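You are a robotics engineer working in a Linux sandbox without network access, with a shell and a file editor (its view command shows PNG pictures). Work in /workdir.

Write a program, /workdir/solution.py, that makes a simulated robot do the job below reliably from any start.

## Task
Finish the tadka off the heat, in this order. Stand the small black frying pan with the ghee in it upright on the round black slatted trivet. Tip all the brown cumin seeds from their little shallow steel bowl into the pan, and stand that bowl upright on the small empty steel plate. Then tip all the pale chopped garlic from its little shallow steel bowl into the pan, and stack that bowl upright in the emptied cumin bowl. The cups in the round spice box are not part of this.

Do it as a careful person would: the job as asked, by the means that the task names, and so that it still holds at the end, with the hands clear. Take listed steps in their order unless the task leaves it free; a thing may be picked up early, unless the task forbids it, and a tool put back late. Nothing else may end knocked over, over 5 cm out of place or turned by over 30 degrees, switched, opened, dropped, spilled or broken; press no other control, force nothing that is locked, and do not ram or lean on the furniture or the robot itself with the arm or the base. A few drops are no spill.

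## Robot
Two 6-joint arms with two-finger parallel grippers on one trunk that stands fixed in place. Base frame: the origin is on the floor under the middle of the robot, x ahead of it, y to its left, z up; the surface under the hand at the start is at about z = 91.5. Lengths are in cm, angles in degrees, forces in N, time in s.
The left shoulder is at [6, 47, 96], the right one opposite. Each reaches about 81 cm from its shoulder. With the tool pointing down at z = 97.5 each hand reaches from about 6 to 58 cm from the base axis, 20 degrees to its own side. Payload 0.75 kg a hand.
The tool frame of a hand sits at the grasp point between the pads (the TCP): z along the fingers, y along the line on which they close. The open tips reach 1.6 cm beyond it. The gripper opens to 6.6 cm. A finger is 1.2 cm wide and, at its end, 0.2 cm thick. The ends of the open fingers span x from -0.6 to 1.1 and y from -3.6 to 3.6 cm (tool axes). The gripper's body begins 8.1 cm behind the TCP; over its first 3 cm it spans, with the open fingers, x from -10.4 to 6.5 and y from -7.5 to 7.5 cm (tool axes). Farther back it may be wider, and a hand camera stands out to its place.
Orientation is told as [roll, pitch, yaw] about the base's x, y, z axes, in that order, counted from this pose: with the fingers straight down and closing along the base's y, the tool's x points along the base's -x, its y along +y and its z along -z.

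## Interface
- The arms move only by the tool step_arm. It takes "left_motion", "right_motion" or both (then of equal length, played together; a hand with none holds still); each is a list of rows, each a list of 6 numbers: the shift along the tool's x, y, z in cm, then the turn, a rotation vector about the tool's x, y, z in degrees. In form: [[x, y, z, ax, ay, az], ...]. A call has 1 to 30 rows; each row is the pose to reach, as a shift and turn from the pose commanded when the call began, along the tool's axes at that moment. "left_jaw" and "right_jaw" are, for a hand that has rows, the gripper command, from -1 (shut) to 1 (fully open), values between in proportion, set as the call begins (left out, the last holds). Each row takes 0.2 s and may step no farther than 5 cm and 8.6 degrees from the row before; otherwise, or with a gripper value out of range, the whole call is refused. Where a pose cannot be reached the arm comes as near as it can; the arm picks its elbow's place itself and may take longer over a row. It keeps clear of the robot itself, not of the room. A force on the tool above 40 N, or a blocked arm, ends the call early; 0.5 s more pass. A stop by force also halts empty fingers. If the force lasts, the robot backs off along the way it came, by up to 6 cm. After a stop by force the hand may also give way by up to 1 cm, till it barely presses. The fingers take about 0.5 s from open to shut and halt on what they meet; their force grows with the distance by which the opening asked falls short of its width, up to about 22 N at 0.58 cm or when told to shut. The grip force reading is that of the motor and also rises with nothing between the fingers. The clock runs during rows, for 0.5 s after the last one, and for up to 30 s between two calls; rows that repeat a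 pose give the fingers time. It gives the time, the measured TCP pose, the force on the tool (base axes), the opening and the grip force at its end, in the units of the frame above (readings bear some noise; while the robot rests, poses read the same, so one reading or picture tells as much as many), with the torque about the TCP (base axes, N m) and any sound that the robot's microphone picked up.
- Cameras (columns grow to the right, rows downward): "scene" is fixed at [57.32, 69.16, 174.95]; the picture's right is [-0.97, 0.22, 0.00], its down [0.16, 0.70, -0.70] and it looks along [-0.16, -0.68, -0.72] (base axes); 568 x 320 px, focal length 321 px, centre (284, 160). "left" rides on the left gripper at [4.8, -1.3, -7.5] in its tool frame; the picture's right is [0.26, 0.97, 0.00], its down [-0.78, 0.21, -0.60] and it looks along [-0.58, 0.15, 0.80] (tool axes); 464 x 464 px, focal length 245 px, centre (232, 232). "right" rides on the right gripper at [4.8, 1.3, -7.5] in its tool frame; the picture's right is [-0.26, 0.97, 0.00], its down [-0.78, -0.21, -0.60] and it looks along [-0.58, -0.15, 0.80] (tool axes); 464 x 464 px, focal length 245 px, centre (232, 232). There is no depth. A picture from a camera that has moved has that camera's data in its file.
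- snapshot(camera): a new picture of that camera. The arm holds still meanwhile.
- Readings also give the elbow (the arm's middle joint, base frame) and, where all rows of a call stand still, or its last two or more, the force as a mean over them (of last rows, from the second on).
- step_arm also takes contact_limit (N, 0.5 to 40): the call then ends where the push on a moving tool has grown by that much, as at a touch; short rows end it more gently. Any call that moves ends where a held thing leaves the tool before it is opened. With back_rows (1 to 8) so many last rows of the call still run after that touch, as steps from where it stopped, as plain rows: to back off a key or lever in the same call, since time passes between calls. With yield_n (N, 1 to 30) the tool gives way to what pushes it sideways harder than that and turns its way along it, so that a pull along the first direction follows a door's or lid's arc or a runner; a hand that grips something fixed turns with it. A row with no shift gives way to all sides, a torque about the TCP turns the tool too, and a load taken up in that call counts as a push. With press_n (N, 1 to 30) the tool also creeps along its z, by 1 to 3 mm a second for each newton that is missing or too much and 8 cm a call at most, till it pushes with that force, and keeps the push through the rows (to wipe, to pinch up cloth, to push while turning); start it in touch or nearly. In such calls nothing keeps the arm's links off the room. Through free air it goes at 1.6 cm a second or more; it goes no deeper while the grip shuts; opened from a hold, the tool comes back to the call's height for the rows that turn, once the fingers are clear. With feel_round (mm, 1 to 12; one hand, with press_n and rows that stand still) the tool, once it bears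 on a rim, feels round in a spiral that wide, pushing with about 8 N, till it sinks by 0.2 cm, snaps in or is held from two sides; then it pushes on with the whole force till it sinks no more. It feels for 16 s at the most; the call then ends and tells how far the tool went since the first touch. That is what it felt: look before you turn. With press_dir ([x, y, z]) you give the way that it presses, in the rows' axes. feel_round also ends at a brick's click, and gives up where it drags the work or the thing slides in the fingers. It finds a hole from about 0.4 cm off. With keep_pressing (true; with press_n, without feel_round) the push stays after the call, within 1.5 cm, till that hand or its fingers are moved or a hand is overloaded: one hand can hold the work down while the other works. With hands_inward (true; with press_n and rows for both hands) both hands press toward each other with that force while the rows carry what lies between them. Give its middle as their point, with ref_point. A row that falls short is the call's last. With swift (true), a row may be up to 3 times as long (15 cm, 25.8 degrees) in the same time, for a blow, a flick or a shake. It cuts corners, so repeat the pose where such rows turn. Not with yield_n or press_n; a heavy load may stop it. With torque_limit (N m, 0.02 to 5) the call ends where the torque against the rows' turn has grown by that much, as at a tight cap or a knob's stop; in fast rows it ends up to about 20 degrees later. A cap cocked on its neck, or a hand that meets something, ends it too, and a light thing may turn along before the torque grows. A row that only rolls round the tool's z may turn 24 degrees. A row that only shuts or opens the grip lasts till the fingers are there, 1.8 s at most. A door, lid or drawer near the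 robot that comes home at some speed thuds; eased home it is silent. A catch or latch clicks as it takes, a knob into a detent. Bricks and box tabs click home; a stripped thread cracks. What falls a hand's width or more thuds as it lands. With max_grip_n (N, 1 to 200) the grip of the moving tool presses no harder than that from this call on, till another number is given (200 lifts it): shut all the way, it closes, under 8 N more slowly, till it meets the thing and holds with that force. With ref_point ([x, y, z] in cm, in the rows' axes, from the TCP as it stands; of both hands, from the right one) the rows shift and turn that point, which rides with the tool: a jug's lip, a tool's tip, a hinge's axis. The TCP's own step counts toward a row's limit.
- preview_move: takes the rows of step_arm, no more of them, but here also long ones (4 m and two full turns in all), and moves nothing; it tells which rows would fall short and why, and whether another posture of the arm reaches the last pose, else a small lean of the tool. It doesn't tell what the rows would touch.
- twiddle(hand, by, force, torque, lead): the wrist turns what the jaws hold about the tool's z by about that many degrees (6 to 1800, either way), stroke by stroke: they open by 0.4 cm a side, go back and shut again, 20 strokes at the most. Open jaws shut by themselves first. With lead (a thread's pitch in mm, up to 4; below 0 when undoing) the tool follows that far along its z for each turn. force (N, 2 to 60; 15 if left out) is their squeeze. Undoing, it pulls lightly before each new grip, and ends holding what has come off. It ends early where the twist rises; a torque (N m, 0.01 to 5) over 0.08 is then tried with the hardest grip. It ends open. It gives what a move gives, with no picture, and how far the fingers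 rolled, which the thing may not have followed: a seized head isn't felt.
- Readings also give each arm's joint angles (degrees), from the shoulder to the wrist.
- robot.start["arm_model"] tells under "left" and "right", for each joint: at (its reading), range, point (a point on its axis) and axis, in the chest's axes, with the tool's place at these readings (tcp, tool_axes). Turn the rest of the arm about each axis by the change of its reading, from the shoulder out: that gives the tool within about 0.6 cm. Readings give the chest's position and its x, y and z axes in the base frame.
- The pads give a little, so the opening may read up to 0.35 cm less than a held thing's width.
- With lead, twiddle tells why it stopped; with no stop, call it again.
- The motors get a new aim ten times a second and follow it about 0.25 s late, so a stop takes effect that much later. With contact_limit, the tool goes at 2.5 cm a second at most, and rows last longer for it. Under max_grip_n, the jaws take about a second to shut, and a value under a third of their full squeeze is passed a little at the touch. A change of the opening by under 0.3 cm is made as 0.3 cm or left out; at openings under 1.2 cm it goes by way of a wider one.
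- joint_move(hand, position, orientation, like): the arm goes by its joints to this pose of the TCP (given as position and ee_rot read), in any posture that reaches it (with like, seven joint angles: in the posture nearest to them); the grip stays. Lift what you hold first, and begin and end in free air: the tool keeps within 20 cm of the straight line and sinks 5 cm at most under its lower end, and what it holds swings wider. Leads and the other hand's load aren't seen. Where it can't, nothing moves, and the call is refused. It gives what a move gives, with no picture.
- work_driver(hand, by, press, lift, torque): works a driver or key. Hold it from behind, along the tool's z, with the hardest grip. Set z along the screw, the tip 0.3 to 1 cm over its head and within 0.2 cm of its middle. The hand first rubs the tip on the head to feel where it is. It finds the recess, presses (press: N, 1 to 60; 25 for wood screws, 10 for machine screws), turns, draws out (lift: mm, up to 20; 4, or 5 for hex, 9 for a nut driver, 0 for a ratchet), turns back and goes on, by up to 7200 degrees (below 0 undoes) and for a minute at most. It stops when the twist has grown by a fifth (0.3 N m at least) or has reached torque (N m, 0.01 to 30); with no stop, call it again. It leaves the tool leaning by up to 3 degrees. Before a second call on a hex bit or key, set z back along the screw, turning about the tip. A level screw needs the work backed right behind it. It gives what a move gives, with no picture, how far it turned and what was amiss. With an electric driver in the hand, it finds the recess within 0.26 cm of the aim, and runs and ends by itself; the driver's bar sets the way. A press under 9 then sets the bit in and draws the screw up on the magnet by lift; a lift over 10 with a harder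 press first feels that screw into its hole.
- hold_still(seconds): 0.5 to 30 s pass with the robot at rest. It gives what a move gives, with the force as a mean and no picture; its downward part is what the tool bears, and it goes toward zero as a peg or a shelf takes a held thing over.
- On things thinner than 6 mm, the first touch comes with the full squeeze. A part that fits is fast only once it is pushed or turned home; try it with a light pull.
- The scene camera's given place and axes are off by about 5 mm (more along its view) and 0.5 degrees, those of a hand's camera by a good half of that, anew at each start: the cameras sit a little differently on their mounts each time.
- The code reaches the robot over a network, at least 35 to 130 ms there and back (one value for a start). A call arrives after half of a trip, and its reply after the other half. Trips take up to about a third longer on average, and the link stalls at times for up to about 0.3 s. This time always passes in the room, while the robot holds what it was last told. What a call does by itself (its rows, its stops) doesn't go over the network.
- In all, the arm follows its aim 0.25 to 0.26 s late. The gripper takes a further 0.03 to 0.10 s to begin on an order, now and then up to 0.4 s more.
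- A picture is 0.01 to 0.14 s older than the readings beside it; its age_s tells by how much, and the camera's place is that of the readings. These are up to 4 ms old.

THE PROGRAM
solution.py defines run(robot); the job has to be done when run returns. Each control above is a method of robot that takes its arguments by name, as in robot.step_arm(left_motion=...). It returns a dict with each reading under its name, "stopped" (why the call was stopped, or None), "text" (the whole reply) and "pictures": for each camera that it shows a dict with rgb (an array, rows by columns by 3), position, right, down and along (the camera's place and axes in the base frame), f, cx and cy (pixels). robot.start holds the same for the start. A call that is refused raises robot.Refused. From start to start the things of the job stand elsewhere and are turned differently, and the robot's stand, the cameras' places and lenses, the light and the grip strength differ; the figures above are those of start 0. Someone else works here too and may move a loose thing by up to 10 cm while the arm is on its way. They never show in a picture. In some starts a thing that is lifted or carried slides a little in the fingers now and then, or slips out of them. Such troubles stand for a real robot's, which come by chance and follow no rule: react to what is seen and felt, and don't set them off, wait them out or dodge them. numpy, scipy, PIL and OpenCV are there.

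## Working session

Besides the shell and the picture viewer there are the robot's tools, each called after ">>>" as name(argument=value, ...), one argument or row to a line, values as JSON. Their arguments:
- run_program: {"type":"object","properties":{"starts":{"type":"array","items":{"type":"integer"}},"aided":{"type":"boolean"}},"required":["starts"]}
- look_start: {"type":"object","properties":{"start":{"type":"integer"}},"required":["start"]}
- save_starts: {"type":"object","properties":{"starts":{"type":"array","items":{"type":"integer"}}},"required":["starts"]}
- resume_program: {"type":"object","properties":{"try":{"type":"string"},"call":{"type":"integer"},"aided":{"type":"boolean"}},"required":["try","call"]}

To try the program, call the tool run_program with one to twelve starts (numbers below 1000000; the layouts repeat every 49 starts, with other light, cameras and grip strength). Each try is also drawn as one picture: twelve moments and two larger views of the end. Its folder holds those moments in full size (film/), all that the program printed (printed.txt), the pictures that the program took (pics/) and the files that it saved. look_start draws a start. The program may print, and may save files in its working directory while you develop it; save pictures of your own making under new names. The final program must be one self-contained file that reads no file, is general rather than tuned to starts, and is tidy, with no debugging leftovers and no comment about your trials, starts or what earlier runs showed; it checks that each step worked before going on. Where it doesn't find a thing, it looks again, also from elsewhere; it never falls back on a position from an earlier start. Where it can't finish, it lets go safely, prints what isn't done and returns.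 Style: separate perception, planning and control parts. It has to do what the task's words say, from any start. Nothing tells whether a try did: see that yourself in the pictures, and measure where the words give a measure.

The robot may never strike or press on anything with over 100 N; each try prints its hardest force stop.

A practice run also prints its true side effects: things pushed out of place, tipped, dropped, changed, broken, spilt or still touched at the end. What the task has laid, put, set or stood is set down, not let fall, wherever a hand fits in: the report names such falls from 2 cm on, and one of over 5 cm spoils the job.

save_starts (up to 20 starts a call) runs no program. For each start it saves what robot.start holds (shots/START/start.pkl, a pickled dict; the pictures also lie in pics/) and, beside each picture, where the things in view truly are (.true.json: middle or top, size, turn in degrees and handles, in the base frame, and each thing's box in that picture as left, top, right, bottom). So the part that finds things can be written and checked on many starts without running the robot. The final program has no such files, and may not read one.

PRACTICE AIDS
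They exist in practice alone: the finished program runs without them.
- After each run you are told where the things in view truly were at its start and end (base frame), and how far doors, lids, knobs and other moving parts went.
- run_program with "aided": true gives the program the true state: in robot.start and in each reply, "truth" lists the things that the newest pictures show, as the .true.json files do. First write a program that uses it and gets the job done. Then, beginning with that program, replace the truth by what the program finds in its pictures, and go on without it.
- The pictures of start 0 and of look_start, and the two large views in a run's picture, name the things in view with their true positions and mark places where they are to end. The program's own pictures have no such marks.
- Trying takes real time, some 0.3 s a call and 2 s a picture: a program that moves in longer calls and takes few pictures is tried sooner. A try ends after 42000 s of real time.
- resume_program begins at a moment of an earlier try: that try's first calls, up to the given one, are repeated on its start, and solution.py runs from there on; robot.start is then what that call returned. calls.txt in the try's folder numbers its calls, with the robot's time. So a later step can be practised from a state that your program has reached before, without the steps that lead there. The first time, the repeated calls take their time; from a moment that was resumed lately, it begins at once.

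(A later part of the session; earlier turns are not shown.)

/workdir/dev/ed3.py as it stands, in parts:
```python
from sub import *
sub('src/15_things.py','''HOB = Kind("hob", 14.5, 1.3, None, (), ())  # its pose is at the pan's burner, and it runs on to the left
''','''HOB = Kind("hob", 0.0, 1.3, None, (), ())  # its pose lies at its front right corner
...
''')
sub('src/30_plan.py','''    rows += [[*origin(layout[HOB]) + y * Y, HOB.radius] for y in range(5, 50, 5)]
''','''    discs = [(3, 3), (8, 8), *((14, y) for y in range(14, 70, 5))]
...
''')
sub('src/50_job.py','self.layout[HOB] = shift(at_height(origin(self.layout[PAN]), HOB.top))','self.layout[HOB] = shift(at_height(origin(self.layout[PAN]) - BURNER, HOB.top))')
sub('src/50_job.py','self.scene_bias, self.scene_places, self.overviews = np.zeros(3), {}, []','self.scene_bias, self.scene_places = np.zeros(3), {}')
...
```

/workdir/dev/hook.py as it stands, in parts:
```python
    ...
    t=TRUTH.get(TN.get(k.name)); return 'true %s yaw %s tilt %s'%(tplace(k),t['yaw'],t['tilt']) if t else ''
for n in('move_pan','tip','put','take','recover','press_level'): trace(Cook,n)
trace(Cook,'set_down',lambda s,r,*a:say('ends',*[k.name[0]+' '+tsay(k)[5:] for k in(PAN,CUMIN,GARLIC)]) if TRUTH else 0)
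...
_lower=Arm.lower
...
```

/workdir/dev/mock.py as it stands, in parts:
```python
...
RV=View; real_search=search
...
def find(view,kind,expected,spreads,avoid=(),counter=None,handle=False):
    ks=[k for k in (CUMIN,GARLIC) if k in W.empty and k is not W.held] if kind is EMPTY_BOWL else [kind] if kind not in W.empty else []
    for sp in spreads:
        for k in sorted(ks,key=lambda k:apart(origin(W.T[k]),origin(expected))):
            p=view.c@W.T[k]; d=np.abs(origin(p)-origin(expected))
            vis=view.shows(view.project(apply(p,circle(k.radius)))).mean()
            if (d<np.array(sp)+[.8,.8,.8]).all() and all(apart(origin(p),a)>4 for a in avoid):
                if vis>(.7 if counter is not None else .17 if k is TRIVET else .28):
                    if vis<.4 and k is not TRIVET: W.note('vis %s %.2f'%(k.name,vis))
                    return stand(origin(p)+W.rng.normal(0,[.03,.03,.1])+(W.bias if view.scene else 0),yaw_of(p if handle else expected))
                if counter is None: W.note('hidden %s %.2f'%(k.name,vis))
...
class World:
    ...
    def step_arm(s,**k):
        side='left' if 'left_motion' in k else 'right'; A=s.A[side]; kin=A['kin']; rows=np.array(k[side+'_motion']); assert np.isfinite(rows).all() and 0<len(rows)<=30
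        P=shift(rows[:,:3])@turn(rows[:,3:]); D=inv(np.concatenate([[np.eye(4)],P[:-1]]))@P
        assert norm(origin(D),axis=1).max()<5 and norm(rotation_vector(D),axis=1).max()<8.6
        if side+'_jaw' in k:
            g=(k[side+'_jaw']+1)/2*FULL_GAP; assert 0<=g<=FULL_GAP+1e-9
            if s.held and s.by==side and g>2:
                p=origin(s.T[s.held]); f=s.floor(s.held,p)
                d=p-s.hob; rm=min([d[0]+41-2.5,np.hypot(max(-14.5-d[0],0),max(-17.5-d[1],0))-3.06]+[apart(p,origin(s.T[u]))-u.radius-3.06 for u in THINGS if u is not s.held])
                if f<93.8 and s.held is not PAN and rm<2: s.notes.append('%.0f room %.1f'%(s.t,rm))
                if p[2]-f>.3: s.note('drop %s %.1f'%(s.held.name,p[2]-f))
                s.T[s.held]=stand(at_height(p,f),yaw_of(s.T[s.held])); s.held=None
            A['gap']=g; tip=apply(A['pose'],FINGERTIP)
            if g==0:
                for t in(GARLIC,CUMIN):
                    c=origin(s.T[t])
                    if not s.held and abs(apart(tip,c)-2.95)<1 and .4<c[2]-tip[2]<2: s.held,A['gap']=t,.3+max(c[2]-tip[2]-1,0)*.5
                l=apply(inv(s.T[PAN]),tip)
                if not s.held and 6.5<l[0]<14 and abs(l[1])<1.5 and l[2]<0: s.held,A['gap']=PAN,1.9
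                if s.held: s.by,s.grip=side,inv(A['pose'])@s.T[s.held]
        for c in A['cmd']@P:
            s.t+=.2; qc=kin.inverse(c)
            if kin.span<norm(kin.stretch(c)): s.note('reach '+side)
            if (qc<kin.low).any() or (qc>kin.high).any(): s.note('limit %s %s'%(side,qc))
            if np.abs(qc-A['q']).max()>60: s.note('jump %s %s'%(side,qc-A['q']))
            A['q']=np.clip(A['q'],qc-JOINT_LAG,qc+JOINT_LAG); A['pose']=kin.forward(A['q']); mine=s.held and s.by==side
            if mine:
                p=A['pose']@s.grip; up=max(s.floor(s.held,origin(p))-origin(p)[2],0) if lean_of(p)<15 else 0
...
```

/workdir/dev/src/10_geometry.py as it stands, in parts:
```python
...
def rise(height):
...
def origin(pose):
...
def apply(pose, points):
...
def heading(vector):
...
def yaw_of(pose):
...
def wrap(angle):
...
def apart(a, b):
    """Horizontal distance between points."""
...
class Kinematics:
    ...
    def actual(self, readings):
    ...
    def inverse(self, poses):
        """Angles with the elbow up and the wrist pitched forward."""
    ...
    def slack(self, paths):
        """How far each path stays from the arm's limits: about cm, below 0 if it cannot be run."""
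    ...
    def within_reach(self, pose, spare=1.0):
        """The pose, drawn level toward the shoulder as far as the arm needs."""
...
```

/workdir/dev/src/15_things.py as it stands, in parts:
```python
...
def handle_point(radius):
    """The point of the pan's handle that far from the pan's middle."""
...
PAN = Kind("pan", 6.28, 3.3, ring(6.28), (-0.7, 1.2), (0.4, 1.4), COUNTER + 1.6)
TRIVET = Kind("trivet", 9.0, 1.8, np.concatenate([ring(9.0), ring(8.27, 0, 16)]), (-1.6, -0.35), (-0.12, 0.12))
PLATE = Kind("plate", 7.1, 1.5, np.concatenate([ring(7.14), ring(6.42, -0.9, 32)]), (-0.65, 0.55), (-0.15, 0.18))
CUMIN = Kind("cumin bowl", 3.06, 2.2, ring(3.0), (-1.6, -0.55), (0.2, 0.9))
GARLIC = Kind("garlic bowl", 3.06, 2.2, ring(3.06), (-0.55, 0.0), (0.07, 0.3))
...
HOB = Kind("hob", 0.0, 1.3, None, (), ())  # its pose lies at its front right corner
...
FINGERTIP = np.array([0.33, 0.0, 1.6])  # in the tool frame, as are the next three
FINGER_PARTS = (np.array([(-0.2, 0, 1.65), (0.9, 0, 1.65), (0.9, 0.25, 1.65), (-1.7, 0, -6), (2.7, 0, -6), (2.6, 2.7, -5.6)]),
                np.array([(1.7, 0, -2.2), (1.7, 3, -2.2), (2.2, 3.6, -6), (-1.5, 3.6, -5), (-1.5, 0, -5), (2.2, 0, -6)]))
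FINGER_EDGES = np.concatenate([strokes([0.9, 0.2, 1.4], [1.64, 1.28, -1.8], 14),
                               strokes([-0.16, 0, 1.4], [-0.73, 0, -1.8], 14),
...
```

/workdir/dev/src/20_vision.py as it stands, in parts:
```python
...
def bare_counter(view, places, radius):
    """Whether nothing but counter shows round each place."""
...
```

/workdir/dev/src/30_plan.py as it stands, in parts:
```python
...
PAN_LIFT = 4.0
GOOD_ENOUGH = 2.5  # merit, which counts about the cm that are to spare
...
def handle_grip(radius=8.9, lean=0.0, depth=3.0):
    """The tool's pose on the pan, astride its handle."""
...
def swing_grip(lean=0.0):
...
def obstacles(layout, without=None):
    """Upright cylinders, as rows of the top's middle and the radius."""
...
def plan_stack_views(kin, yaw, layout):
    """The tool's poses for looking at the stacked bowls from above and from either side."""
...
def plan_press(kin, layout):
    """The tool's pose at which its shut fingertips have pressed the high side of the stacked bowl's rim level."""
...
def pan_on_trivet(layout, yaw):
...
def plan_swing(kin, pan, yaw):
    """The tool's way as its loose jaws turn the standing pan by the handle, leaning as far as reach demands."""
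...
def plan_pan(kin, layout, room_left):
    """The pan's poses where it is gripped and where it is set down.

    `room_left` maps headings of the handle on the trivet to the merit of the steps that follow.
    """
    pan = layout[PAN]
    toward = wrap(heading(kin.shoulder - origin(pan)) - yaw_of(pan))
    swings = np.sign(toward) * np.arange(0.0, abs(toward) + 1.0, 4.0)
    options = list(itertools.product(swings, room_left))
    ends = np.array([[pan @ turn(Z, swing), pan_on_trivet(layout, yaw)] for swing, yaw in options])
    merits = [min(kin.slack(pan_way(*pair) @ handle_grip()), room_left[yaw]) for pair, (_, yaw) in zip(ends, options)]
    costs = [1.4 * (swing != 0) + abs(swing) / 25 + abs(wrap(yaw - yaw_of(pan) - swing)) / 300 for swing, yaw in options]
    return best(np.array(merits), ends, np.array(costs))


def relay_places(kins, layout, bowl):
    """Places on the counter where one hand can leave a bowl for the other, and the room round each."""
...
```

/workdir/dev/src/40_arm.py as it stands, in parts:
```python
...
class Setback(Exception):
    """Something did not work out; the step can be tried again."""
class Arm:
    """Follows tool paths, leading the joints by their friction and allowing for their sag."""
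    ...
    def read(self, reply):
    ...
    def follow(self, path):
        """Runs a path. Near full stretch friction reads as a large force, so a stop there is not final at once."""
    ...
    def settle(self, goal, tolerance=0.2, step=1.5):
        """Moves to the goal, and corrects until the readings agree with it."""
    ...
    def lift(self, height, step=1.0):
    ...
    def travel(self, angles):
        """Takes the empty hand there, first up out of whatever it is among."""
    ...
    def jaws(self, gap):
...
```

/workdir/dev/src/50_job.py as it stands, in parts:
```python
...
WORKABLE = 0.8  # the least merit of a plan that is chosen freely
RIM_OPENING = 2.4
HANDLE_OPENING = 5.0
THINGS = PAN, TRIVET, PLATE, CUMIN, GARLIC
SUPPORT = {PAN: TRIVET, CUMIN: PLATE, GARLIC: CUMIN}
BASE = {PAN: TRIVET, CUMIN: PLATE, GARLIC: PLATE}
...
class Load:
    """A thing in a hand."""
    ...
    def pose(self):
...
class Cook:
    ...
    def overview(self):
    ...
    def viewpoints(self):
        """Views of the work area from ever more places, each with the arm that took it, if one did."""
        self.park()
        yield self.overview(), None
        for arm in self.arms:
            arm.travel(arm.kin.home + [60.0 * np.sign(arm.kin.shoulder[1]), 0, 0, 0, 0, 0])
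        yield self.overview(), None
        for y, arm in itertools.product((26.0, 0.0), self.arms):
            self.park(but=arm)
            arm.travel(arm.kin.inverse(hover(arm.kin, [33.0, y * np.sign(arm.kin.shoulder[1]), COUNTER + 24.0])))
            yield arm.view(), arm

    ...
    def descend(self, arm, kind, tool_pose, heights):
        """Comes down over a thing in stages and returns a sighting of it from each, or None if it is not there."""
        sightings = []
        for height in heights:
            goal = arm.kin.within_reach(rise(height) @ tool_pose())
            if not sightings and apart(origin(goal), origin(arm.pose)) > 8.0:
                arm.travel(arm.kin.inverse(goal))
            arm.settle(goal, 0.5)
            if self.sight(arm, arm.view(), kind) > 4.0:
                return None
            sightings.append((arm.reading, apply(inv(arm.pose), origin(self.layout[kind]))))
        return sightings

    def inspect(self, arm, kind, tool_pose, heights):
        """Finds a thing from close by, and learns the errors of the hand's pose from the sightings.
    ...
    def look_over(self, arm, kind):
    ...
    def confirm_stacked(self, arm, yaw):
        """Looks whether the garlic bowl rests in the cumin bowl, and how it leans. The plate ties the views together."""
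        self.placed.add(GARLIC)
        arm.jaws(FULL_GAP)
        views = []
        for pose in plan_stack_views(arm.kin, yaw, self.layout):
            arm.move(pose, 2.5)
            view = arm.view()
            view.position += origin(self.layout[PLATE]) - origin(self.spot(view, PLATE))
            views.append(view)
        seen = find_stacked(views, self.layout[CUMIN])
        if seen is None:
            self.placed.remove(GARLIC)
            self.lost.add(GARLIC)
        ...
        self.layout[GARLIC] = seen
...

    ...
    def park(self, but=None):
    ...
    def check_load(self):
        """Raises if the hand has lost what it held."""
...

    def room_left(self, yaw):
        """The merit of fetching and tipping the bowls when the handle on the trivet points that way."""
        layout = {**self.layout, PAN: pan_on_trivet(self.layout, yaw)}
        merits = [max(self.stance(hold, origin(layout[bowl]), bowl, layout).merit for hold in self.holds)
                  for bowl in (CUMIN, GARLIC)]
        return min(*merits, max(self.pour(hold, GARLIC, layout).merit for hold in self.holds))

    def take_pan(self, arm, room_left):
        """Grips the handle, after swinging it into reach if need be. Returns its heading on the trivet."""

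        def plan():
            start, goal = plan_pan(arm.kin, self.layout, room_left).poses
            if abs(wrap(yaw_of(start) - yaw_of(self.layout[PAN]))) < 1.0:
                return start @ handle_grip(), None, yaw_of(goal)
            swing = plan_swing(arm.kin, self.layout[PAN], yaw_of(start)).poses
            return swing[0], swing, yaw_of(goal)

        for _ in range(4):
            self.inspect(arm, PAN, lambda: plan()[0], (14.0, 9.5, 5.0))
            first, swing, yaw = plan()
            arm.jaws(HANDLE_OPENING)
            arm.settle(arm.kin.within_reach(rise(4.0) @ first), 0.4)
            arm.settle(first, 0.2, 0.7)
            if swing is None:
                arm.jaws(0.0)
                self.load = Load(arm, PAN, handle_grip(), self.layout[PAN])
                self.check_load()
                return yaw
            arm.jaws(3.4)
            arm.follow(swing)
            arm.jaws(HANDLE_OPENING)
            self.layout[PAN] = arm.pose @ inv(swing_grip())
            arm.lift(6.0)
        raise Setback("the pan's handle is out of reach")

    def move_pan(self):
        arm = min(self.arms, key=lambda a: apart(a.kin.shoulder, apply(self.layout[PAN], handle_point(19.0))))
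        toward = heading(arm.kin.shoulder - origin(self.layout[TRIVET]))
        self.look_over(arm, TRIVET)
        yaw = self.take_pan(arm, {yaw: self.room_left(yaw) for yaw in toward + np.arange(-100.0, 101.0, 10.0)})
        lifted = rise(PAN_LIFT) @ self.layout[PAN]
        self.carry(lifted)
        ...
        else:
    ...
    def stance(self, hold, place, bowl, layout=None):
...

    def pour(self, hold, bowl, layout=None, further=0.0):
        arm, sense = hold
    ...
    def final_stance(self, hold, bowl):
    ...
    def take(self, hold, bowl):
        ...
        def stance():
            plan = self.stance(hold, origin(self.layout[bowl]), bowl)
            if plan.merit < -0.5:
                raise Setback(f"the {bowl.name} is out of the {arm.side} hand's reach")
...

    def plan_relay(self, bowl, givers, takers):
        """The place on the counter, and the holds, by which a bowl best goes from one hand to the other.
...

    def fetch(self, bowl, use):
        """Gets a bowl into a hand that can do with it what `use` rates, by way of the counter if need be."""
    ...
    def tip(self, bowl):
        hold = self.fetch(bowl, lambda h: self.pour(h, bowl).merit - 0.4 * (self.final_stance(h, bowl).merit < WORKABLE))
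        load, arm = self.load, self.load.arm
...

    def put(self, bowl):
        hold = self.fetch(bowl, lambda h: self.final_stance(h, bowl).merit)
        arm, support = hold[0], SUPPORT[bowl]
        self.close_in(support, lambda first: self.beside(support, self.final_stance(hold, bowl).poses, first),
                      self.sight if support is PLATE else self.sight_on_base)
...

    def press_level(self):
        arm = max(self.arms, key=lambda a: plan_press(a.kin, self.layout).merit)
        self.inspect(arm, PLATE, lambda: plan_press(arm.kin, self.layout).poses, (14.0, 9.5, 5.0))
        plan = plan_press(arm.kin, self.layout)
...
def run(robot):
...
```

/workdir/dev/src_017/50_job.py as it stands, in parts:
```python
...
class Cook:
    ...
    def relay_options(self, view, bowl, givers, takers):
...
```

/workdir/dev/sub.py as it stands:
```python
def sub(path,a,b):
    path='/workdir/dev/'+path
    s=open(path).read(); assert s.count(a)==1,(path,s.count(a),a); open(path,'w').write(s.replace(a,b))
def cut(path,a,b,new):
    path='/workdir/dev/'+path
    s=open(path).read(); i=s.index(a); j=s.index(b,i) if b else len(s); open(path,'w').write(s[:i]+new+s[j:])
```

```bash
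cd /workdir/dev; cat > ed4.py <<'E'
from sub import *
cut('src/50_job.py','    def plan_relay(','    def fetch(','''    def relay_options(self, bowl, givers, takers, view=None):
        """Ways to pass a bowl from hand to hand by the counter: their worth, the place and the two holds.

        `givers` and `takers` map holds to the merit of what they have to do before and after.
        """
        places, room = relay_places([arm.kin for arm in self.arms], self.layout, bowl)
        worth = np.minimum(room, 3.5) - 0.02 * apart(places, origin(self.layout[TRIVET]))
        if view:
            worth += bare_counter(view, places - bowl.height * Z, bowl.radius + 0.5)
        for index in np.argsort(-worth)[:150]:
            merits = {hold: self.stance(hold, places[index], bowl).merit for hold in {*givers, *takers}}
            giver, taker = (max(group, key=lambda h: min(group[h], merits[h])) for group in (givers, takers))
            merit = min(givers[giver], merits[giver], merits[taker], takers[taker])
            if merit > 0:
                yield merit + worth[index], places[index], giver, taker

    def plan_relay(self, bowl, givers, takers):
        options = list(self.relay_options(bowl, givers, takers, self.overview()))
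        if not options:
            raise Setback(f"no place to pass the {bowl.name} on")
        return max(options, key=lambda option: option[0])[1:]

    def pour_merit(self, hold, bowl):
        """The merit of tipping a bowl in that hold, less the trouble of passing it on afterwards."""
        merit = self.pour(hold, bowl).merit
        finals = {other: self.final_stance(other, bowl).merit for other in self.holds}
        if merit < 0 or finals[hold] >= WORKABLE:
            return merit
        relay = max((option[0] for option in self.relay_options(bowl, {hold: GOOD_ENOUGH}, finals)), default=0.0)
        return merit - 0.4 - 0.3 * max(4.5 - relay, 0.0)

''')
sub('src/50_job.py',"hold = self.fetch(bowl, lambda h: self.pour(h, bowl).merit - 0.4 * (self.final_stance(h, bowl).merit < WORKABLE))","hold = self.fetch(bowl, lambda h: self.pour_merit(h, bowl))")
sub('mock.py',"if f<93.8 and s.held is not PAN and rm<2:","if f<93.8 and s.held is not PAN and rm<2 and apart(p,s.src)>1:")
sub('mock.py',"if s.held: s.by,s.grip=side,","if s.held: s.src=origin(s.T[s.held]).copy(); s.by,s.grip=side,")
sub('mock.py',"if vis<.4 and k is not TRIVET","if vis<.33 and k is not TRIVET")
E
python ed4.py; for t in 0 1 2; do (python mock.py 'range(0,20)' $t > m0.txt & python mock.py 'range(20,40)' $t > m1.txt; wait); echo "== $t"; cat m0.txt m1.txt | sed 's/[0-9]* (moved [a-z ]*);\? \?//g' | cut -c1-270 | grep -v "^[0-9]* ok [0-9]*s *$"; done
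```

```text
== 0
2 ok 252s 194 room 1.4 
5 ok 260s 193 room 0.5 
29 ok 251s 189 room 1.5 
36 ok 258s 197 room 1.5 
== 1
0 ok 319s 128 (slip cumin bowl) cumin bowl is not in hand|
1 ok 310s 218 (slip garlic bowl) garlic bowl is not in hand|
2 ok 277s 191 (slip garlic bowl); 198 touch garlic bowl -0.1 garlic bowl is not in hand|
4 ok 376s 350 limit right [ 30.8  80.4  87.2   1.   46.2 178.2]; 350 jump right [   2.3    1.    -1.    -5.9    1.  -350.6] 
5 ok 267s 239 limit right [ 18.7 102.2 109.3   1.9  46.6 176.4]; 239 jump right [   3.1    1.1   -1.    -6.3    0.9 -349.7] 
7 ok 320s 98 (slip cumin bowl); 105 touch cumin bowl -0.2 cumin bowl is not in hand|
9 FAIL 178s garlic bowl is out of left hand's reach||Not done: tip garlic into pan
11 ok 307s 116 (slip cumin bowl) cumin bowl is not in hand|
15 ok 293s 107 (slip cumin bowl) cumin bowl is not in hand|
16 ok 296s 186 (slip garlic bowl) garlic bowl is not in hand|
17 ok 291s 195 (slip garlic bowl); 202 touch garlic bowl -0.0 garlic bowl is not in hand|
19 FAIL 293s 210 (slip cumin bowl); 216 touch cumin bowl -0.2; 217 touch plate -0.1 cumin bowl is not in hand|garlic bowl is out of left hand's reach||Not done: tip garlic into pan
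20 ok 302s 214 (slip garlic bowl); 256 drop cumin bowl 1.7 garlic bowl is not in hand|
22 ok 317s 238 (slip garlic bowl) garlic bowl is not in hand|
25 FAIL 262s 113 (slip cumin bowl) cumin bowl is not in hand|garlic bowl is out of left hand's reach||Not done: tip garlic into pan
26 ok 323s 89 (slip cumin bowl) cumin bowl is not in hand|
29 ok 307s 132 (slip cumin bowl) cumin bowl is not in hand|
30 ok 293s 143 hidden garlic bowl 0.23 garlic bowl is not where it was|
31 ok 404s 213 (slip cumin bowl) cumin bowl is not in hand|
32 ok 278s 195 room 0.7 
33 ok 411s 211 (slip cumin bowl); 381 limit right [ 31.1  53.9  46.7   0.3  62.1 179.2]; 381 jump right [   2.    -1.6   -2.4   -4.5    1.9 -352.9] cumin bowl is not in hand|
36 ok 289s 93 (slip cumin bowl); cumin bowl is not in hand|
37 ok 289s 142 (slip garlic bowl) garlic bowl is not in hand|
38 ok 319s 121 (slip cumin bowl); 127 touch cumin bowl -0.1; 128 touch plate -0.0 cumin bowl is not in hand|
== 2
1 ok 296s 157 drop cumin bowl 1.2; 218 (slip garlic bowl) garlic bowl is not in hand|
2 ok 279s 198 room 1.8 
3 ok 318s 118 hidden plate 0.21 plate is not where it was|
4 ok 406s 213 (slip cumin bowl) cumin bowl is not in hand|
5 ok 312s 196 room 1.7; 235 (slip garlic bowl) garlic bowl is not in hand|
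6 ok 311s 156 (slip garlic bowl) garlic bowl is not in hand|
7 ok 328s 168 (slip cumin bowl); 174 touch cumin bowl -0.0; 176 touch plate -0.0; 300 limit left [ -61.2   51.2   41.3    0.1   65.3 -179.6]; 300 jump left [ -1.3  -2.9  -5.1   3.9   3.1 354.1] cumin bowl is not in hand|
8 ok 320s 92 (slip cumin bowl) cumin bowl is not in hand|
9 FAIL 136s garlic bowl is out of left hand's reach||Not done: tip garlic into pan
10 ok 304s 280 limit right [  42.5   80.9   89.7   -1.9   45.8 -177.1]; 280 jump right [   1.9    0.7    0.7   -5.6   -0.6 -351. ] 
15 FAIL 136s garlic bowl is out of left hand's reach||Not done: tip garlic into pan
17 ok 310s 165 (slip garlic bowl); 230 room 2.0 garlic bowl is not in hand|
18 FAIL 138s garlic bowl is out of left hand's reach||Not done: tip garlic into pan
19 ok 382s 236 hidden garlic bowl 0.21; 290 (slip garlic bowl) garlic bowl is not where it was|garlic bowl is not in hand|
20 FAIL 237s 144 (slip cumin bowl); 152 touch cumin bowl -0.1; 153 touch plate -0.1 cumin bowl is not in hand|garlic bowl is out of left hand's reach||Not done: tip garlic into pan
24 ok 340s 107 room 0.8 
26 ok 407s 137 (slip cumin bowl) cumin bowl is not in hand|
27 ok 284s 192 (slip garlic bowl) garlic bowl is not in hand|
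29 ok 324s 233 (slip garlic bowl) garlic bowl is not in hand|
30 ok 307s 162 (slip garlic bowl) garlic bowl is not in hand|
31 ok 308s 79 vis cumin bowl 0.31; 231 (slip garlic bowl) garlic bowl is not in hand|
32 ok 282s 256 limit right [ 32.6  95.9 104.    1.   45.5 177.9]; 256 jump right [   2.8    1.    -1.1   -6.2    1.  -349.8] 
34 ok 280s 75 (slip cumin bowl) cumin bowl is not in hand|
35 ok 293s 78 hidden cumin bowl 0.04 cumin bowl is not where it was|
36 ok 336s 127 (slip cumin bowl); 134 touch cumin bowl -0.0; 135 touch plate -0.1; 309 limit right [ 28.6  83.5  90.1   0.9  47.3 177.8]; 309 jump right [   2.3    0.9   -1.1   -5.7    1.2 -350.7] cumin bowl is not in hand|
39 ok 325s 150 (slip cumin bowl); 156 touch cumin bowl -0.0; 157 touch plate -0.0 cumin bowl is not in hand|
```

```bash
cd /workdir/dev; cat > t19.py <<'E'
import sys; sys.argv=['','[]','0']; exec(open('mock.py').read())
def run1(n,t,log=False):
    global W
    W=World(n,t); o=io.StringIO()
    with contextlib.redirect_stdout(o): run(W)
COOK=[]; _ci=Cook.__init__
def ci(s,r): COOK[:]=[s]; _ci(s,r)
Cook.__init__=ci
ims=[]
for n,t in ((9,1),(19,1),(25,1),(9,2),(15,2),(18,2),(20,2)):
    run1(n,t); c=COOK[0]; p=origin(c.layout[GARLIC]); L=c.arms[0]; cyl=obstacles(c.layout,GARLIC)
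    print(n,t,'garlic',p,'reach %.0f'%apart(p,L.kin.shoulder),'pan',origin(c.layout[PAN]),yaw_of(c.layout[PAN]).round(),'in pan frame',apply(inv(c.layout[PAN]),p),'hob',p-origin(c.layout[HOB]),[round(float(c.stance(h,p,GARLIC).merit),1) for h in c.holds],[x for x in W.notes if 'moved' in x])
_note=World.note
def note(s,x):
    if x.startswith(('touch','drop')) and not getattr(s,'said',0): s.said=1; print(x,[f.name for f in traceback.extract_stack()[3:-3]],[origin(a['pose']) for a in s.A.values()],origin(s.T[CUMIN]),origin(s.T[PLATE]),s.notes,file=sys.stderr)
World.note=note
for n,t in ((1,2),(7,1),(38,1),(2,1)): run1(n,t)
E
python t19.py 2>&1 | cut -c1-330
```

```text
drop cumin bowl 1.2 ['succeeds', '<lambda>', 'put', 'set_down', 'jaws', 'wait'] [array([ 38.4, -15.2,  95.2]), array([ 30. , -46.9, 115.8])] [ 41.5 -15.3  95.3] [ 41.4 -15.3  93. ] ['1 (moved garlic bowl)', '62 (moved plate)']
touch cumin bowl -0.2 ['succeeds', '<lambda>', 'tip', 'fetch', 'set_down', 'lower', 'nudge'] [array([ 30.1,  47. , 115.8]), array([29.1,  1. , 91.5])] [32.   2.  93.7] [ 44.  -12.6  93. ] ['70 (moved cumin bowl)', '79 (moved plate)', '98 (slip cumin bowl)']
touch cumin bowl -0.1 ['succeeds', '<lambda>', 'put', 'set_down', 'lower', 'nudge'] [array([ 30. ,  47. , 115.8]), array([ 48.7, -19.4,  92. ])] [ 51.7 -20.1  94.1] [ 51.7 -20.1  93. ] ['5 (moved trivet)', '10 (moved plate)', '121 (slip cumin bowl)']
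touch garlic bowl -0.1 ['succeeds', '<lambda>', 'put', 'fetch', 'set_down', 'lower', 'nudge'] [array([29.2, -9.8, 91.6]), array([ 30. , -47. , 115.8])] [ 36.4 -21.9  94.1] [ 36.8 -21.7  93. ] ['2 (moved garlic bowl)', '75 (moved cumin bowl)', '191 (slip garlic bowl)']
9 1 garlic [35.4 27.  93.7] reach 36 pan [40.2 13.1 96.6] 96.0 in pan frame [14.3  3.3 -2.9] hob [-13.1  26.7   0.9] [-2.1, -2.1, -8.8, -12.2] ['0 (moved garlic bowl)', '7 (moved trivet)']
19 1 garlic [52.9 21.1 93.7] reach 54 pan [48.2  7.5 96.6] 77.0 in pan frame [14.3 -1.5 -2.9] hob [-5.5 21.   0.9] [-3.8, -4.8, -11.7, -15.2] ['2 (moved garlic bowl)', '7 (moved plate)']
25 1 garlic [39.  41.9 93.7] reach 33 pan [35.9 22.5 96.6] 68.0 in pan frame [19.2  4.5 -2.9] hob [-9.4 41.8  0.9] [-2.4, -0.9, -23.7, -27.1] ['1 (moved garlic bowl)', '3 (moved trivet)']
9 2 garlic [34.8 24.9 93.7] reach 36 pan [32.5  9.4 96.6] 65.0 in pan frame [15.1  4.4 -2.9] hob [-13.6  24.8   0.9] [-0.8, -0.8, -6.9, -10.3] ['2 (moved garlic bowl)', '54 (moved cumin bowl)']
15 2 garlic [41.1 23.3 93.7] reach 42 pan [39.6  2.6 96.6] 95.0 in pan frame [20.5 -3.3 -2.9] hob [-7.3 28.1  0.9] [-2.8, -1.8, -7.9, -11.4] ['1 (moved garlic bowl)', '7 (moved trivet)']
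18 2 garlic [37.4 29.9 93.7] reach 36 pan [38.6  6.5 96.6] 92.0 in pan frame [23.4  0.6 -2.9] hob [-11.1  29.7   0.9] [-4.5, -0.9, -12.2, -15.5] ['1 (moved garlic bowl)', '3 (moved trivet)']
20 2 garlic [33.2 37.5 93.7] reach 29 pan [31.6 23.5 96.6] 69.0 in pan frame [13.6  3.6 -2.9] hob [-15.2  27.3   0.9] [-1.8, -1.8, -17.7, -21.2] ['1 (moved garlic bowl)', '50 (moved cumin bowl)']
```

```bash
cd /workdir/dev; grep -h "sight.*moved \([3-9]\|1[0-9]\)\." ../runs/01[1267]*/dev.txt | cut -c1-130; cat > t20.py <<'E'
import sys; sys.argv=['','[]','0']; exec(open('mock.py').read())
np.set_printoptions(precision=2)
_send=Arm.send; _lower=Arm.lower; ON=[None]
def send(s,p,**k):
    r=_send(s,p,**k)
    if ON[0] is not None: print('  ',len(p),'aim',origin(s.kin.actual(s.aim))-ON[0],'pose',origin(s.pose)-ON[0],'lead',s.lead[:3],'play',(s.kin.inverse(s.kin.actual(s.aim))-s.kin.inverse(s.pose))[:3],'h',round(s.kin.height_error,2),'slack %.1f'%s.kin.slack(s.pose[None]))
    return r
def lower(s,g,b):
    if W.held is CUMIN: ON[0]=origin(g)
    _lower(s,g,b); ON[0]=None
Arm.send=send; Arm.lower=lower
W=World(1,2); run(W)
E
python t20.py | tail -22
```

```text
    sight #32 garlic bowl [37.5 -9.  94.6]@152 moved 4.6 true [ 39.2 -10.7  93.7] yaw -61.0 tilt 0
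   sight #3 trivet [32.5 17.2 91.8]@0 moved 3.0 true [31.4 15.6 93.3] yaw -122.0 tilt 0
   sight #3 trivet [32.5 17.2 91.8]@0 moved 3.0 true [31.4 15.6 93.3] yaw -122.0 tilt 0
  sight #17 pan [26.  -4.3 99.3]@66 moved 3.2 true [28.48 -2.02 96.5 ] yaw 61.0 tilt 0
    sight #30 cumin bowl [33.7  0.9 93.8]@-18 moved 5.0 true [33.1  1.2 93.7] yaw -48.0 tilt 0
   sight #3 trivet [32.3 17.7 92.8]@0 moved 3.1 vis 83 true [31.4 15.6 93.3] yaw -122.0 tilt 0
    sight #53 garlic bowl [42.3 38.  93.5]@0 moved 3.1 vis 100 true [40.5 35.6 93.7] yaw -20.0 tilt 0
    sight #65 garlic bowl [40.  39.  92.6]@0 moved 3.3 vis 100 true [41.3 37.  93.7] yaw 11.0 tilt 0
    sight #69 garlic bowl [43.5 38.3 94. ]@0 moved 3.8 vis 100 true [41.3 37.  93.7] yaw 10.0 tilt 0
   2 aim [-0.24 -0.01  0.98] pose [-0.   0.   2.2] lead [ 0.15 -0.97 -0.45] play [ 0.15 -0.97  0.45] h -0.03 slack 8.2
   3 aim [-0.25 -0.03 -0.22] pose [-0.  0.  1.] lead [ 0.15 -0.97  0.45] play [ 0.15 -0.97  0.45] h -0.03 slack 7.7
   2 aim [-0.25 -0.03 -0.72] pose [0.01 0.01 0.5 ] lead [0. 0. 0.] play [ 0.15 -0.97  0.45] h -0.03 slack 7.6
   2 aim [-0.25 -0.03 -1.22] pose [0.01 0.02 0.01] lead [0. 0. 0.] play [ 0.15 -0.98  0.46] h -0.03 slack 7.4
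   2 aim [-0.25 -0.03 -1.72] pose [0.02 0.03 0.01] lead [0. 0. 0.] play [ 0.15 -1.33  0.9 ] h -0.03 slack 7.4
   2 aim [-0.25 -0.03 -2.22] pose [0.02 0.04 0.01] lead [0. 0. 0.] play [ 0.15 -1.69  1.31] h -0.03 slack 7.4
   2 aim [-0.25 -0.03 -0.62] pose [-0.24 -0.22  0.09] lead [0. 0. 0.] play [ 0.15 -0.6   0.56] h -0.03 slack 7.9
   1 aim [-0.14  0.06  1.28] pose [-0.1   0.16  2.15] lead [-0.15 -0.97 -0.45] play [-0.13 -0.97 -0.44] h 0.08 slack -0.7
   1 aim [-0.09  0.03  1.31] pose [-0.1   0.16  2.15] lead [-0.14 -0.97 -0.45] play [-0.11 -0.97 -0.44] h 0.08 slack -0.7
   1 aim [-0.03 -0.01  1.35] pose [-0.08  0.12  2.18] lead [-0.13 -0.97 -0.45] play [-0.09 -0.97 -0.44] h 0.08 slack -0.7
   3 aim [-0.05 -0.15  2.  ] pose [ 0.09 -0.09  1.08] lead [-0.11 -0.97 -0.45] play [-0.06  0.97  0.45] h 0.08 slack -0.5
   2 aim [-0.05 -0.15  1.5 ] pose [ 0.09 -0.09  0.58] lead [0. 0. 0.] play [-0.06  0.97  0.45] h 0.08 slack -0.4
   2 aim [-0.05 -0.15  1.  ] pose [ 0.09 -0.09  0.08] lead [0. 0. 0.] play [-0.06  0.97  0.45] h 0.08 slack -0.3
   2 aim [-0.05 -0.15  0.5 ] pose [ 0.09 -0.09 -0.09] lead [0. 0. 0.] play [-0.06  1.16  1.43] h 0.08 slack -0.2
   2 aim [-0.05 -0.15 -0.  ] pose [ 0.08 -0.08 -0.09] lead [0. 0. 0.] play [-0.06  1.37  2.81] h 0.08 slack -0.2
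   2 aim [-0.05 -0.15  1.42] pose [ 0.01 -0.08  1.1 ] lead [0. 0. 0.] play [-0.06  0.03 -0.45] h 0.08 slack -0.3
Setback: the garlic bowl is not in the hand
```

```bash
cd /workdir/dev; cat > ed5.py <<'E'
from sub import *
J='src/50_job.py'
sub(J,'''            if not sightings and apart(origin(goal), origin(arm.pose)) > 8.0:
                arm.travel(arm.kin.inverse(goal))
''','''            angles = arm.kin.inverse(goal)
            if apart(origin(goal), origin(arm.pose)) > 8.0 or np.abs(angles - arm.kin.inverse(arm.pose)).max() > 90.0:
                arm.travel(angles)
''')
cut(J,'    def room_left(','        lifted = rise(PAN_LIFT)','''    def room_left(self, yaw):
        """The merit of fetching and tipping the bowls when the handle on the trivet points that way."""
        layout = {**self.layout, PAN: pan_on_trivet(self.layout, yaw)}
        merits = [max(self.pick_merits(bowl, layout).values()) for bowl in (CUMIN, GARLIC)]
        return min(*merits, max(self.pour(hold, GARLIC, layout).merit for hold in self.holds))

    def handle_arm(self):
        return min(self.arms, key=lambda arm: apart(arm.kin.shoulder, apply(self.layout[PAN], handle_point(19.0))))

    def straddle(self, arm, pose):
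        """Brings the open jaws down astride the handle."""
        arm.jaws(HANDLE_OPENING)
        arm.settle(arm.kin.within_reach(rise(4.0) @ pose), 0.4)
        arm.settle(pose, 0.2, 0.7)

    def swing(self, arm, yaw):
        """Turns the standing pan by its handle."""
        path = plan_swing(arm.kin, self.layout[PAN], yaw).poses
        self.straddle(arm, path[0])
        arm.jaws(3.4)
        arm.follow(path)
        arm.jaws(HANDLE_OPENING)
        self.layout[PAN] = arm.pose @ inv(swing_grip())
        arm.lift(6.0)

    def clear_handle(self):
        """Turns the pan on the trivet if its handle then leaves more room."""
        arm, now = self.handle_arm(), yaw_of(self.layout[PAN])

        def merit(yaw):
            return min(self.room_left(yaw), plan_swing(arm.kin, self.layout[PAN], yaw).merit) - abs(yaw - now) / 40

        yaw = max(now + np.arange(-60.0, 61.0, 10.0), key=merit)
        if yaw != now:
            self.inspect(arm, PAN, lambda: plan_swing(arm.kin, self.layout[PAN], yaw).poses[0], LOOK_HEIGHTS)
            self.swing(arm, yaw)

    def take_pan(self, arm, room_left):
        """Grips the handle, after swinging it into reach if need be. Returns its heading on the trivet."""

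        def plan():
            start, goal = plan_pan(arm.kin, self.layout, room_left).poses
            if abs(wrap(yaw_of(start) - yaw_of(self.layout[PAN]))) < 1.0:
                return start @ handle_grip(), None, yaw_of(goal)
            return plan_swing(arm.kin, self.layout[PAN], yaw_of(start)).poses[0], yaw_of(start), yaw_of(goal)

        for _ in range(4):
            self.inspect(arm, PAN, lambda: plan()[0], LOOK_HEIGHTS)
            first, swing_to, yaw = plan()
            if swing_to is None:
                self.straddle(arm, first)
                arm.jaws(0.0)
                self.load = Load(arm, PAN, handle_grip(), self.layout[PAN])
                self.check_load()
                return yaw
            self.swing(arm, swing_to)
        raise Setback("the pan's handle is out of reach")

    def move_pan(self):
        arm, trivet = self.handle_arm(), origin(self.layout[TRIVET])
        if apart(origin(self.layout[PAN]), trivet) > TRIVET.radius + PAN.radius:
            self.look_over(arm, TRIVET)
        yaws = heading(arm.kin.shoulder - trivet) + np.arange(-100.0, 101.0, 10.0)
        yaw = self.take_pan(arm, {yaw: self.room_left(yaw) for yaw in yaws})
''')
sub(J,'HANDLE_OPENING = 5.0\n','HANDLE_OPENING = 5.0\nLOOK_HEIGHTS = 14.0, 9.5, 5.0\n')
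sub(J,'plan_press(arm.kin, self.layout).poses, (14.0, 9.5, 5.0))','plan_press(arm.kin, self.layout).poses, LOOK_HEIGHTS)')
sub(J,'''    def pour(self, hold, bowl''','''    def pick_merits(self, bowl, layout):
        return {hold: self.stance(hold, origin(layout[bowl]), bowl, layout).merit for hold in self.holds}

    def pour(self, hold, bowl''')
sub(J,'''            self.park()
            givers = {hold: self.stance(hold, origin(self.layout[bowl]), bowl).merit for hold in self.holds}
''','''            if max(self.pick_merits(bowl, self.layout).values()) < UNWORKABLE:
                self.clear_handle()
            self.park()
            givers = self.pick_merits(bowl, self.layout)
''')
s=open(J).read().replace('plan.merit < -0.5','plan.merit < UNWORKABLE'); open(J,'w').write(s)
sub(J,'RIM_OPENING = 2.4\n','UNWORKABLE = -0.5\nRIM_OPENING = 2.4\n')
sub(J,'''    def put(self, bowl):
''','''    def put(self, bowl):
        if bowl is GARLIC and not self.load and apart(origin(self.layout[bowl]), origin(self.layout[CUMIN])) < 4.0:
            return self.find_slipped_in()
''')
sub(J,'''    def press_level(self):
''','''    def find_slipped_in(self):
        """Looks after the garlic bowl where it has left the hand over the cumin bowl: a new grip would lift both."""
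        hold = max(self.holds, key=lambda h: self.final_stance(h, GARLIC).merit)
        yaw = yaw_of(self.final_stance(hold, GARLIC).poses)
        hold[0].travel(hold[0].kin.inverse(plan_stack_views(hold[0].kin, yaw, self.layout)[0]))
        self.confirm_stacked(hold[0], yaw)

    def press_level(self):
''')
E
python ed5.py; python names.py; for t in 0 1 2; do (python mock.py 'range(0,20)' $t > m0.txt & python mock.py 'range(20,40)' $t > m1.txt; wait); echo "== $t"; cat m0.txt m1.txt | sed 's/[0-9]* (moved [a-z ]*);\? \?//g; s/[0-9]* (slip [a-z ]*);\? \?//g; s/[a-z]* bowl is not in hand|//; s/[0-9]* touch [a-z ]* -0.[012];\? \?//g' | cut -c1-270 | grep -v "^[0-9]* ok [0-9]*s *$"; done
```

```text
undefined set() | unused {'__getattr__', 'time', '_'} | bad attrs set()
== 0
2 ok 252s 194 room 1.4 
5 ok 260s 193 room 0.5 
29 ok 251s 189 room 1.5 
36 ok 258s 197 room 1.5 
== 1
9 ok 310s garlic bowl is out of left hand's reach|
19 ok 461s garlic bowl is out of left hand's reach|
25 ok 432s garlic bowl is out of left hand's reach|
30 ok 293s 143 hidden garlic bowl 0.23 garlic bowl is not where it was|
32 ok 278s 195 room 0.7 
== 2
1 ok 296s 157 drop cumin bowl 1.2; 
2 ok 279s 198 room 1.8 
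3 ok 318s 118 hidden plate 0.21 plate is not where it was|
5 ok 277s 196 room 1.7; 
9 ok 259s garlic bowl is out of left hand's reach|
15 ok 292s garlic bowl is out of left hand's reach|
17 ok 310s 230 room 2.0 
18 ok 260s garlic bowl is out of left hand's reach|
19 ok 382s 236 hidden garlic bowl 0.21; garlic bowl is not where it was|
20 ok 409s garlic bowl is out of left hand's reach|
24 ok 340s 107 room 0.8 
31 ok 308s 79 vis cumin bowl 0.31; 
35 ok 293s 78 hidden cumin bowl 0.04 cumin bowl is not where it was|
```

```bash
cd /workdir/dev; cat > ed6.py <<'E'
from sub import *
sub('src/15_things.py','''FINGER_PARTS = (np.array([(-0.2, 0, 1.65), (0.9, 0, 1.65), (0.9, 0.25, 1.65), (-1.7, 0, -6), (2.7, 0, -6), (2.6, 2.7, -5.6)]),
                np.array([(1.7, 0, -2.2), (1.7, 3, -2.2), (2.2, 3.6, -6), (-1.5, 3.6, -5), (-1.5, 0, -5), (2.2, 0, -6)]))
''','''FINGER_PARTS = np.array([
    [(-0.2, 0, 1.65), (0.9, 0, 1.65), (0.9, 0.25, 1.65), (-1.7, 0, -6), (2.7, 0, -6), (2.6, 2.7, -5.6)],
    [(1.7, 0, -2.2), (1.7, 3, -2.2), (2.2, 3.6, -6), (-1.5, 3.6, -5), (-1.5, 0, -5), (2.2, 0, -6)]])
''')
sub('src/30_plan.py','''    costs = [1.4 * (swing != 0) + abs(swing) / 25 + abs(wrap(yaw - yaw_of(pan) - swing)) / 300 for swing, yaw in options]''','''    costs = [1.4 * (swing != 0) + abs(swing) / 25 + abs(wrap(yaw - yaw_of(pan) - swing)) / 300
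             for swing, yaw in options]''')
sub('src/50_job.py','''"""Looks whether the garlic bowl rests in the cumin bowl, and how it leans. The plate ties the views together."""''','''"""Looks whether the garlic bowl rests in the cumin bowl, and how it leans. The plate ties the views."""''')
sub('hook.py',"for n in('move_pan','tip','put','take','recover','press_level')","for n in('move_pan','tip','put','take','recover','press_level','clear_handle','swing','find_slipped_in')")
E
python ed6.py; awk 'length>120{print FILENAME": "FNR": "length}' src/*.py; ./build.sh; rm -rf src_021; cp -r src src_021
cat > t21.py <<'E'
# the hook on top of the mock
import sys,os; sys.argv=['','[]','0']; exec(open('mock.py').read()); os.chdir('/tmp')
_Arm_view=Arm.view; src=open('/workdir/dev/hook.py').read(); RV.match=lambda *a:[1.0]
exec(src)
W=World(24,1); W.start['text']=''
_sa=World.step_arm; World.step_arm=lambda s,**k:dict(_sa(s,**k),text='',time_s=s.t)
_sn=World.snapshot; World.snapshot=lambda s,**k:dict(_sn(s,**k),text='')
run(W); print(open('/tmp/dev.txt').read()[-1200:])
E
python t21.py
```

```text
Traceback (most recent call last):
  File "/workdir/dev/t21.py", line 5, in <module>
    W=World(24,1); W.start['text']=''
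  File "<string>", line 42, in __init__
KeyError: 'pan'
```

```bash
cd /workdir/dev; python - <<'E'
s=open('t21.py').read().replace("exec(src)\nW=World(24,1); W.start['text']=''","W=World(24,1); W.start['text']=''\nexec(src)"); open('t21.py','w').write(s)
E
python t21.py | cut -c1-160
```

```text
  sight #53 plate [ 56.7 -14.4  92.9]@0 moved 0.1 vis 77 
  >> None ['']
  sight #54 plate [ 56.7 -14.4  92.9]@0 moved 0.1 vis 83 
  >> None ['']
  sight #55 plate [ 56.7 -14.4  93. ]@0 moved 0.1 vis 83 
  lean #55 20 to -11 off [-0.13  0.    1.7 ] match [1.0, 1.0, 1.0] 
 334 press_level
  334 inspect right plate  (14.0,9.5,5.0)
   >> None ['']
   >> None ['']
   sight #56 plate [ 56.7 -14.5  93.1]@0 moved 0.1 vis 92 
   >> None ['']
   sight #57 plate [ 56.7 -14.5  92.9]@0 moved 0.0 vis 90 
   >> None ['']
   sight #58 plate [ 56.7 -14.5  93. ]@0 moved 0.1 vis 83 
   hand_error [0.4 0.1 0.2] disagree 0.02
   = [ 56.7 -14.4  93. ]@0 skew [0.3 0.4 0.1] h 0.02 bias [-0.18 -0.08]
  >> None ['']
  shut gap 0.0
  >> None ['']
  >> None ['']
  >> None ['']
  >> None ['']
  >> None ['']
  lowered to [-0.06 -0.09 -0.03]
  >> None ['']
  >> None ['']
  >> None ['']
  sight #59 plate [ 56.7 -14.4  93. ]@0 moved 0.0 vis 75 
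  >> None ['']
  sight #60 plate [ 56.7 -14.3  93. ]@0 moved 0.1 vis 81 
  >> None ['']
  sight #61 plate [ 56.7 -14.4  92.9]@0 moved 0.0 vis 88 
  lean #61 3 to 64 off [ 0.04 -0.1   1.7 ] match [1.0, 1.0, 1.0] 
 >> None ['']
 left mount [0. 0. 0.]
 right mount [0. 0. 0.]
```

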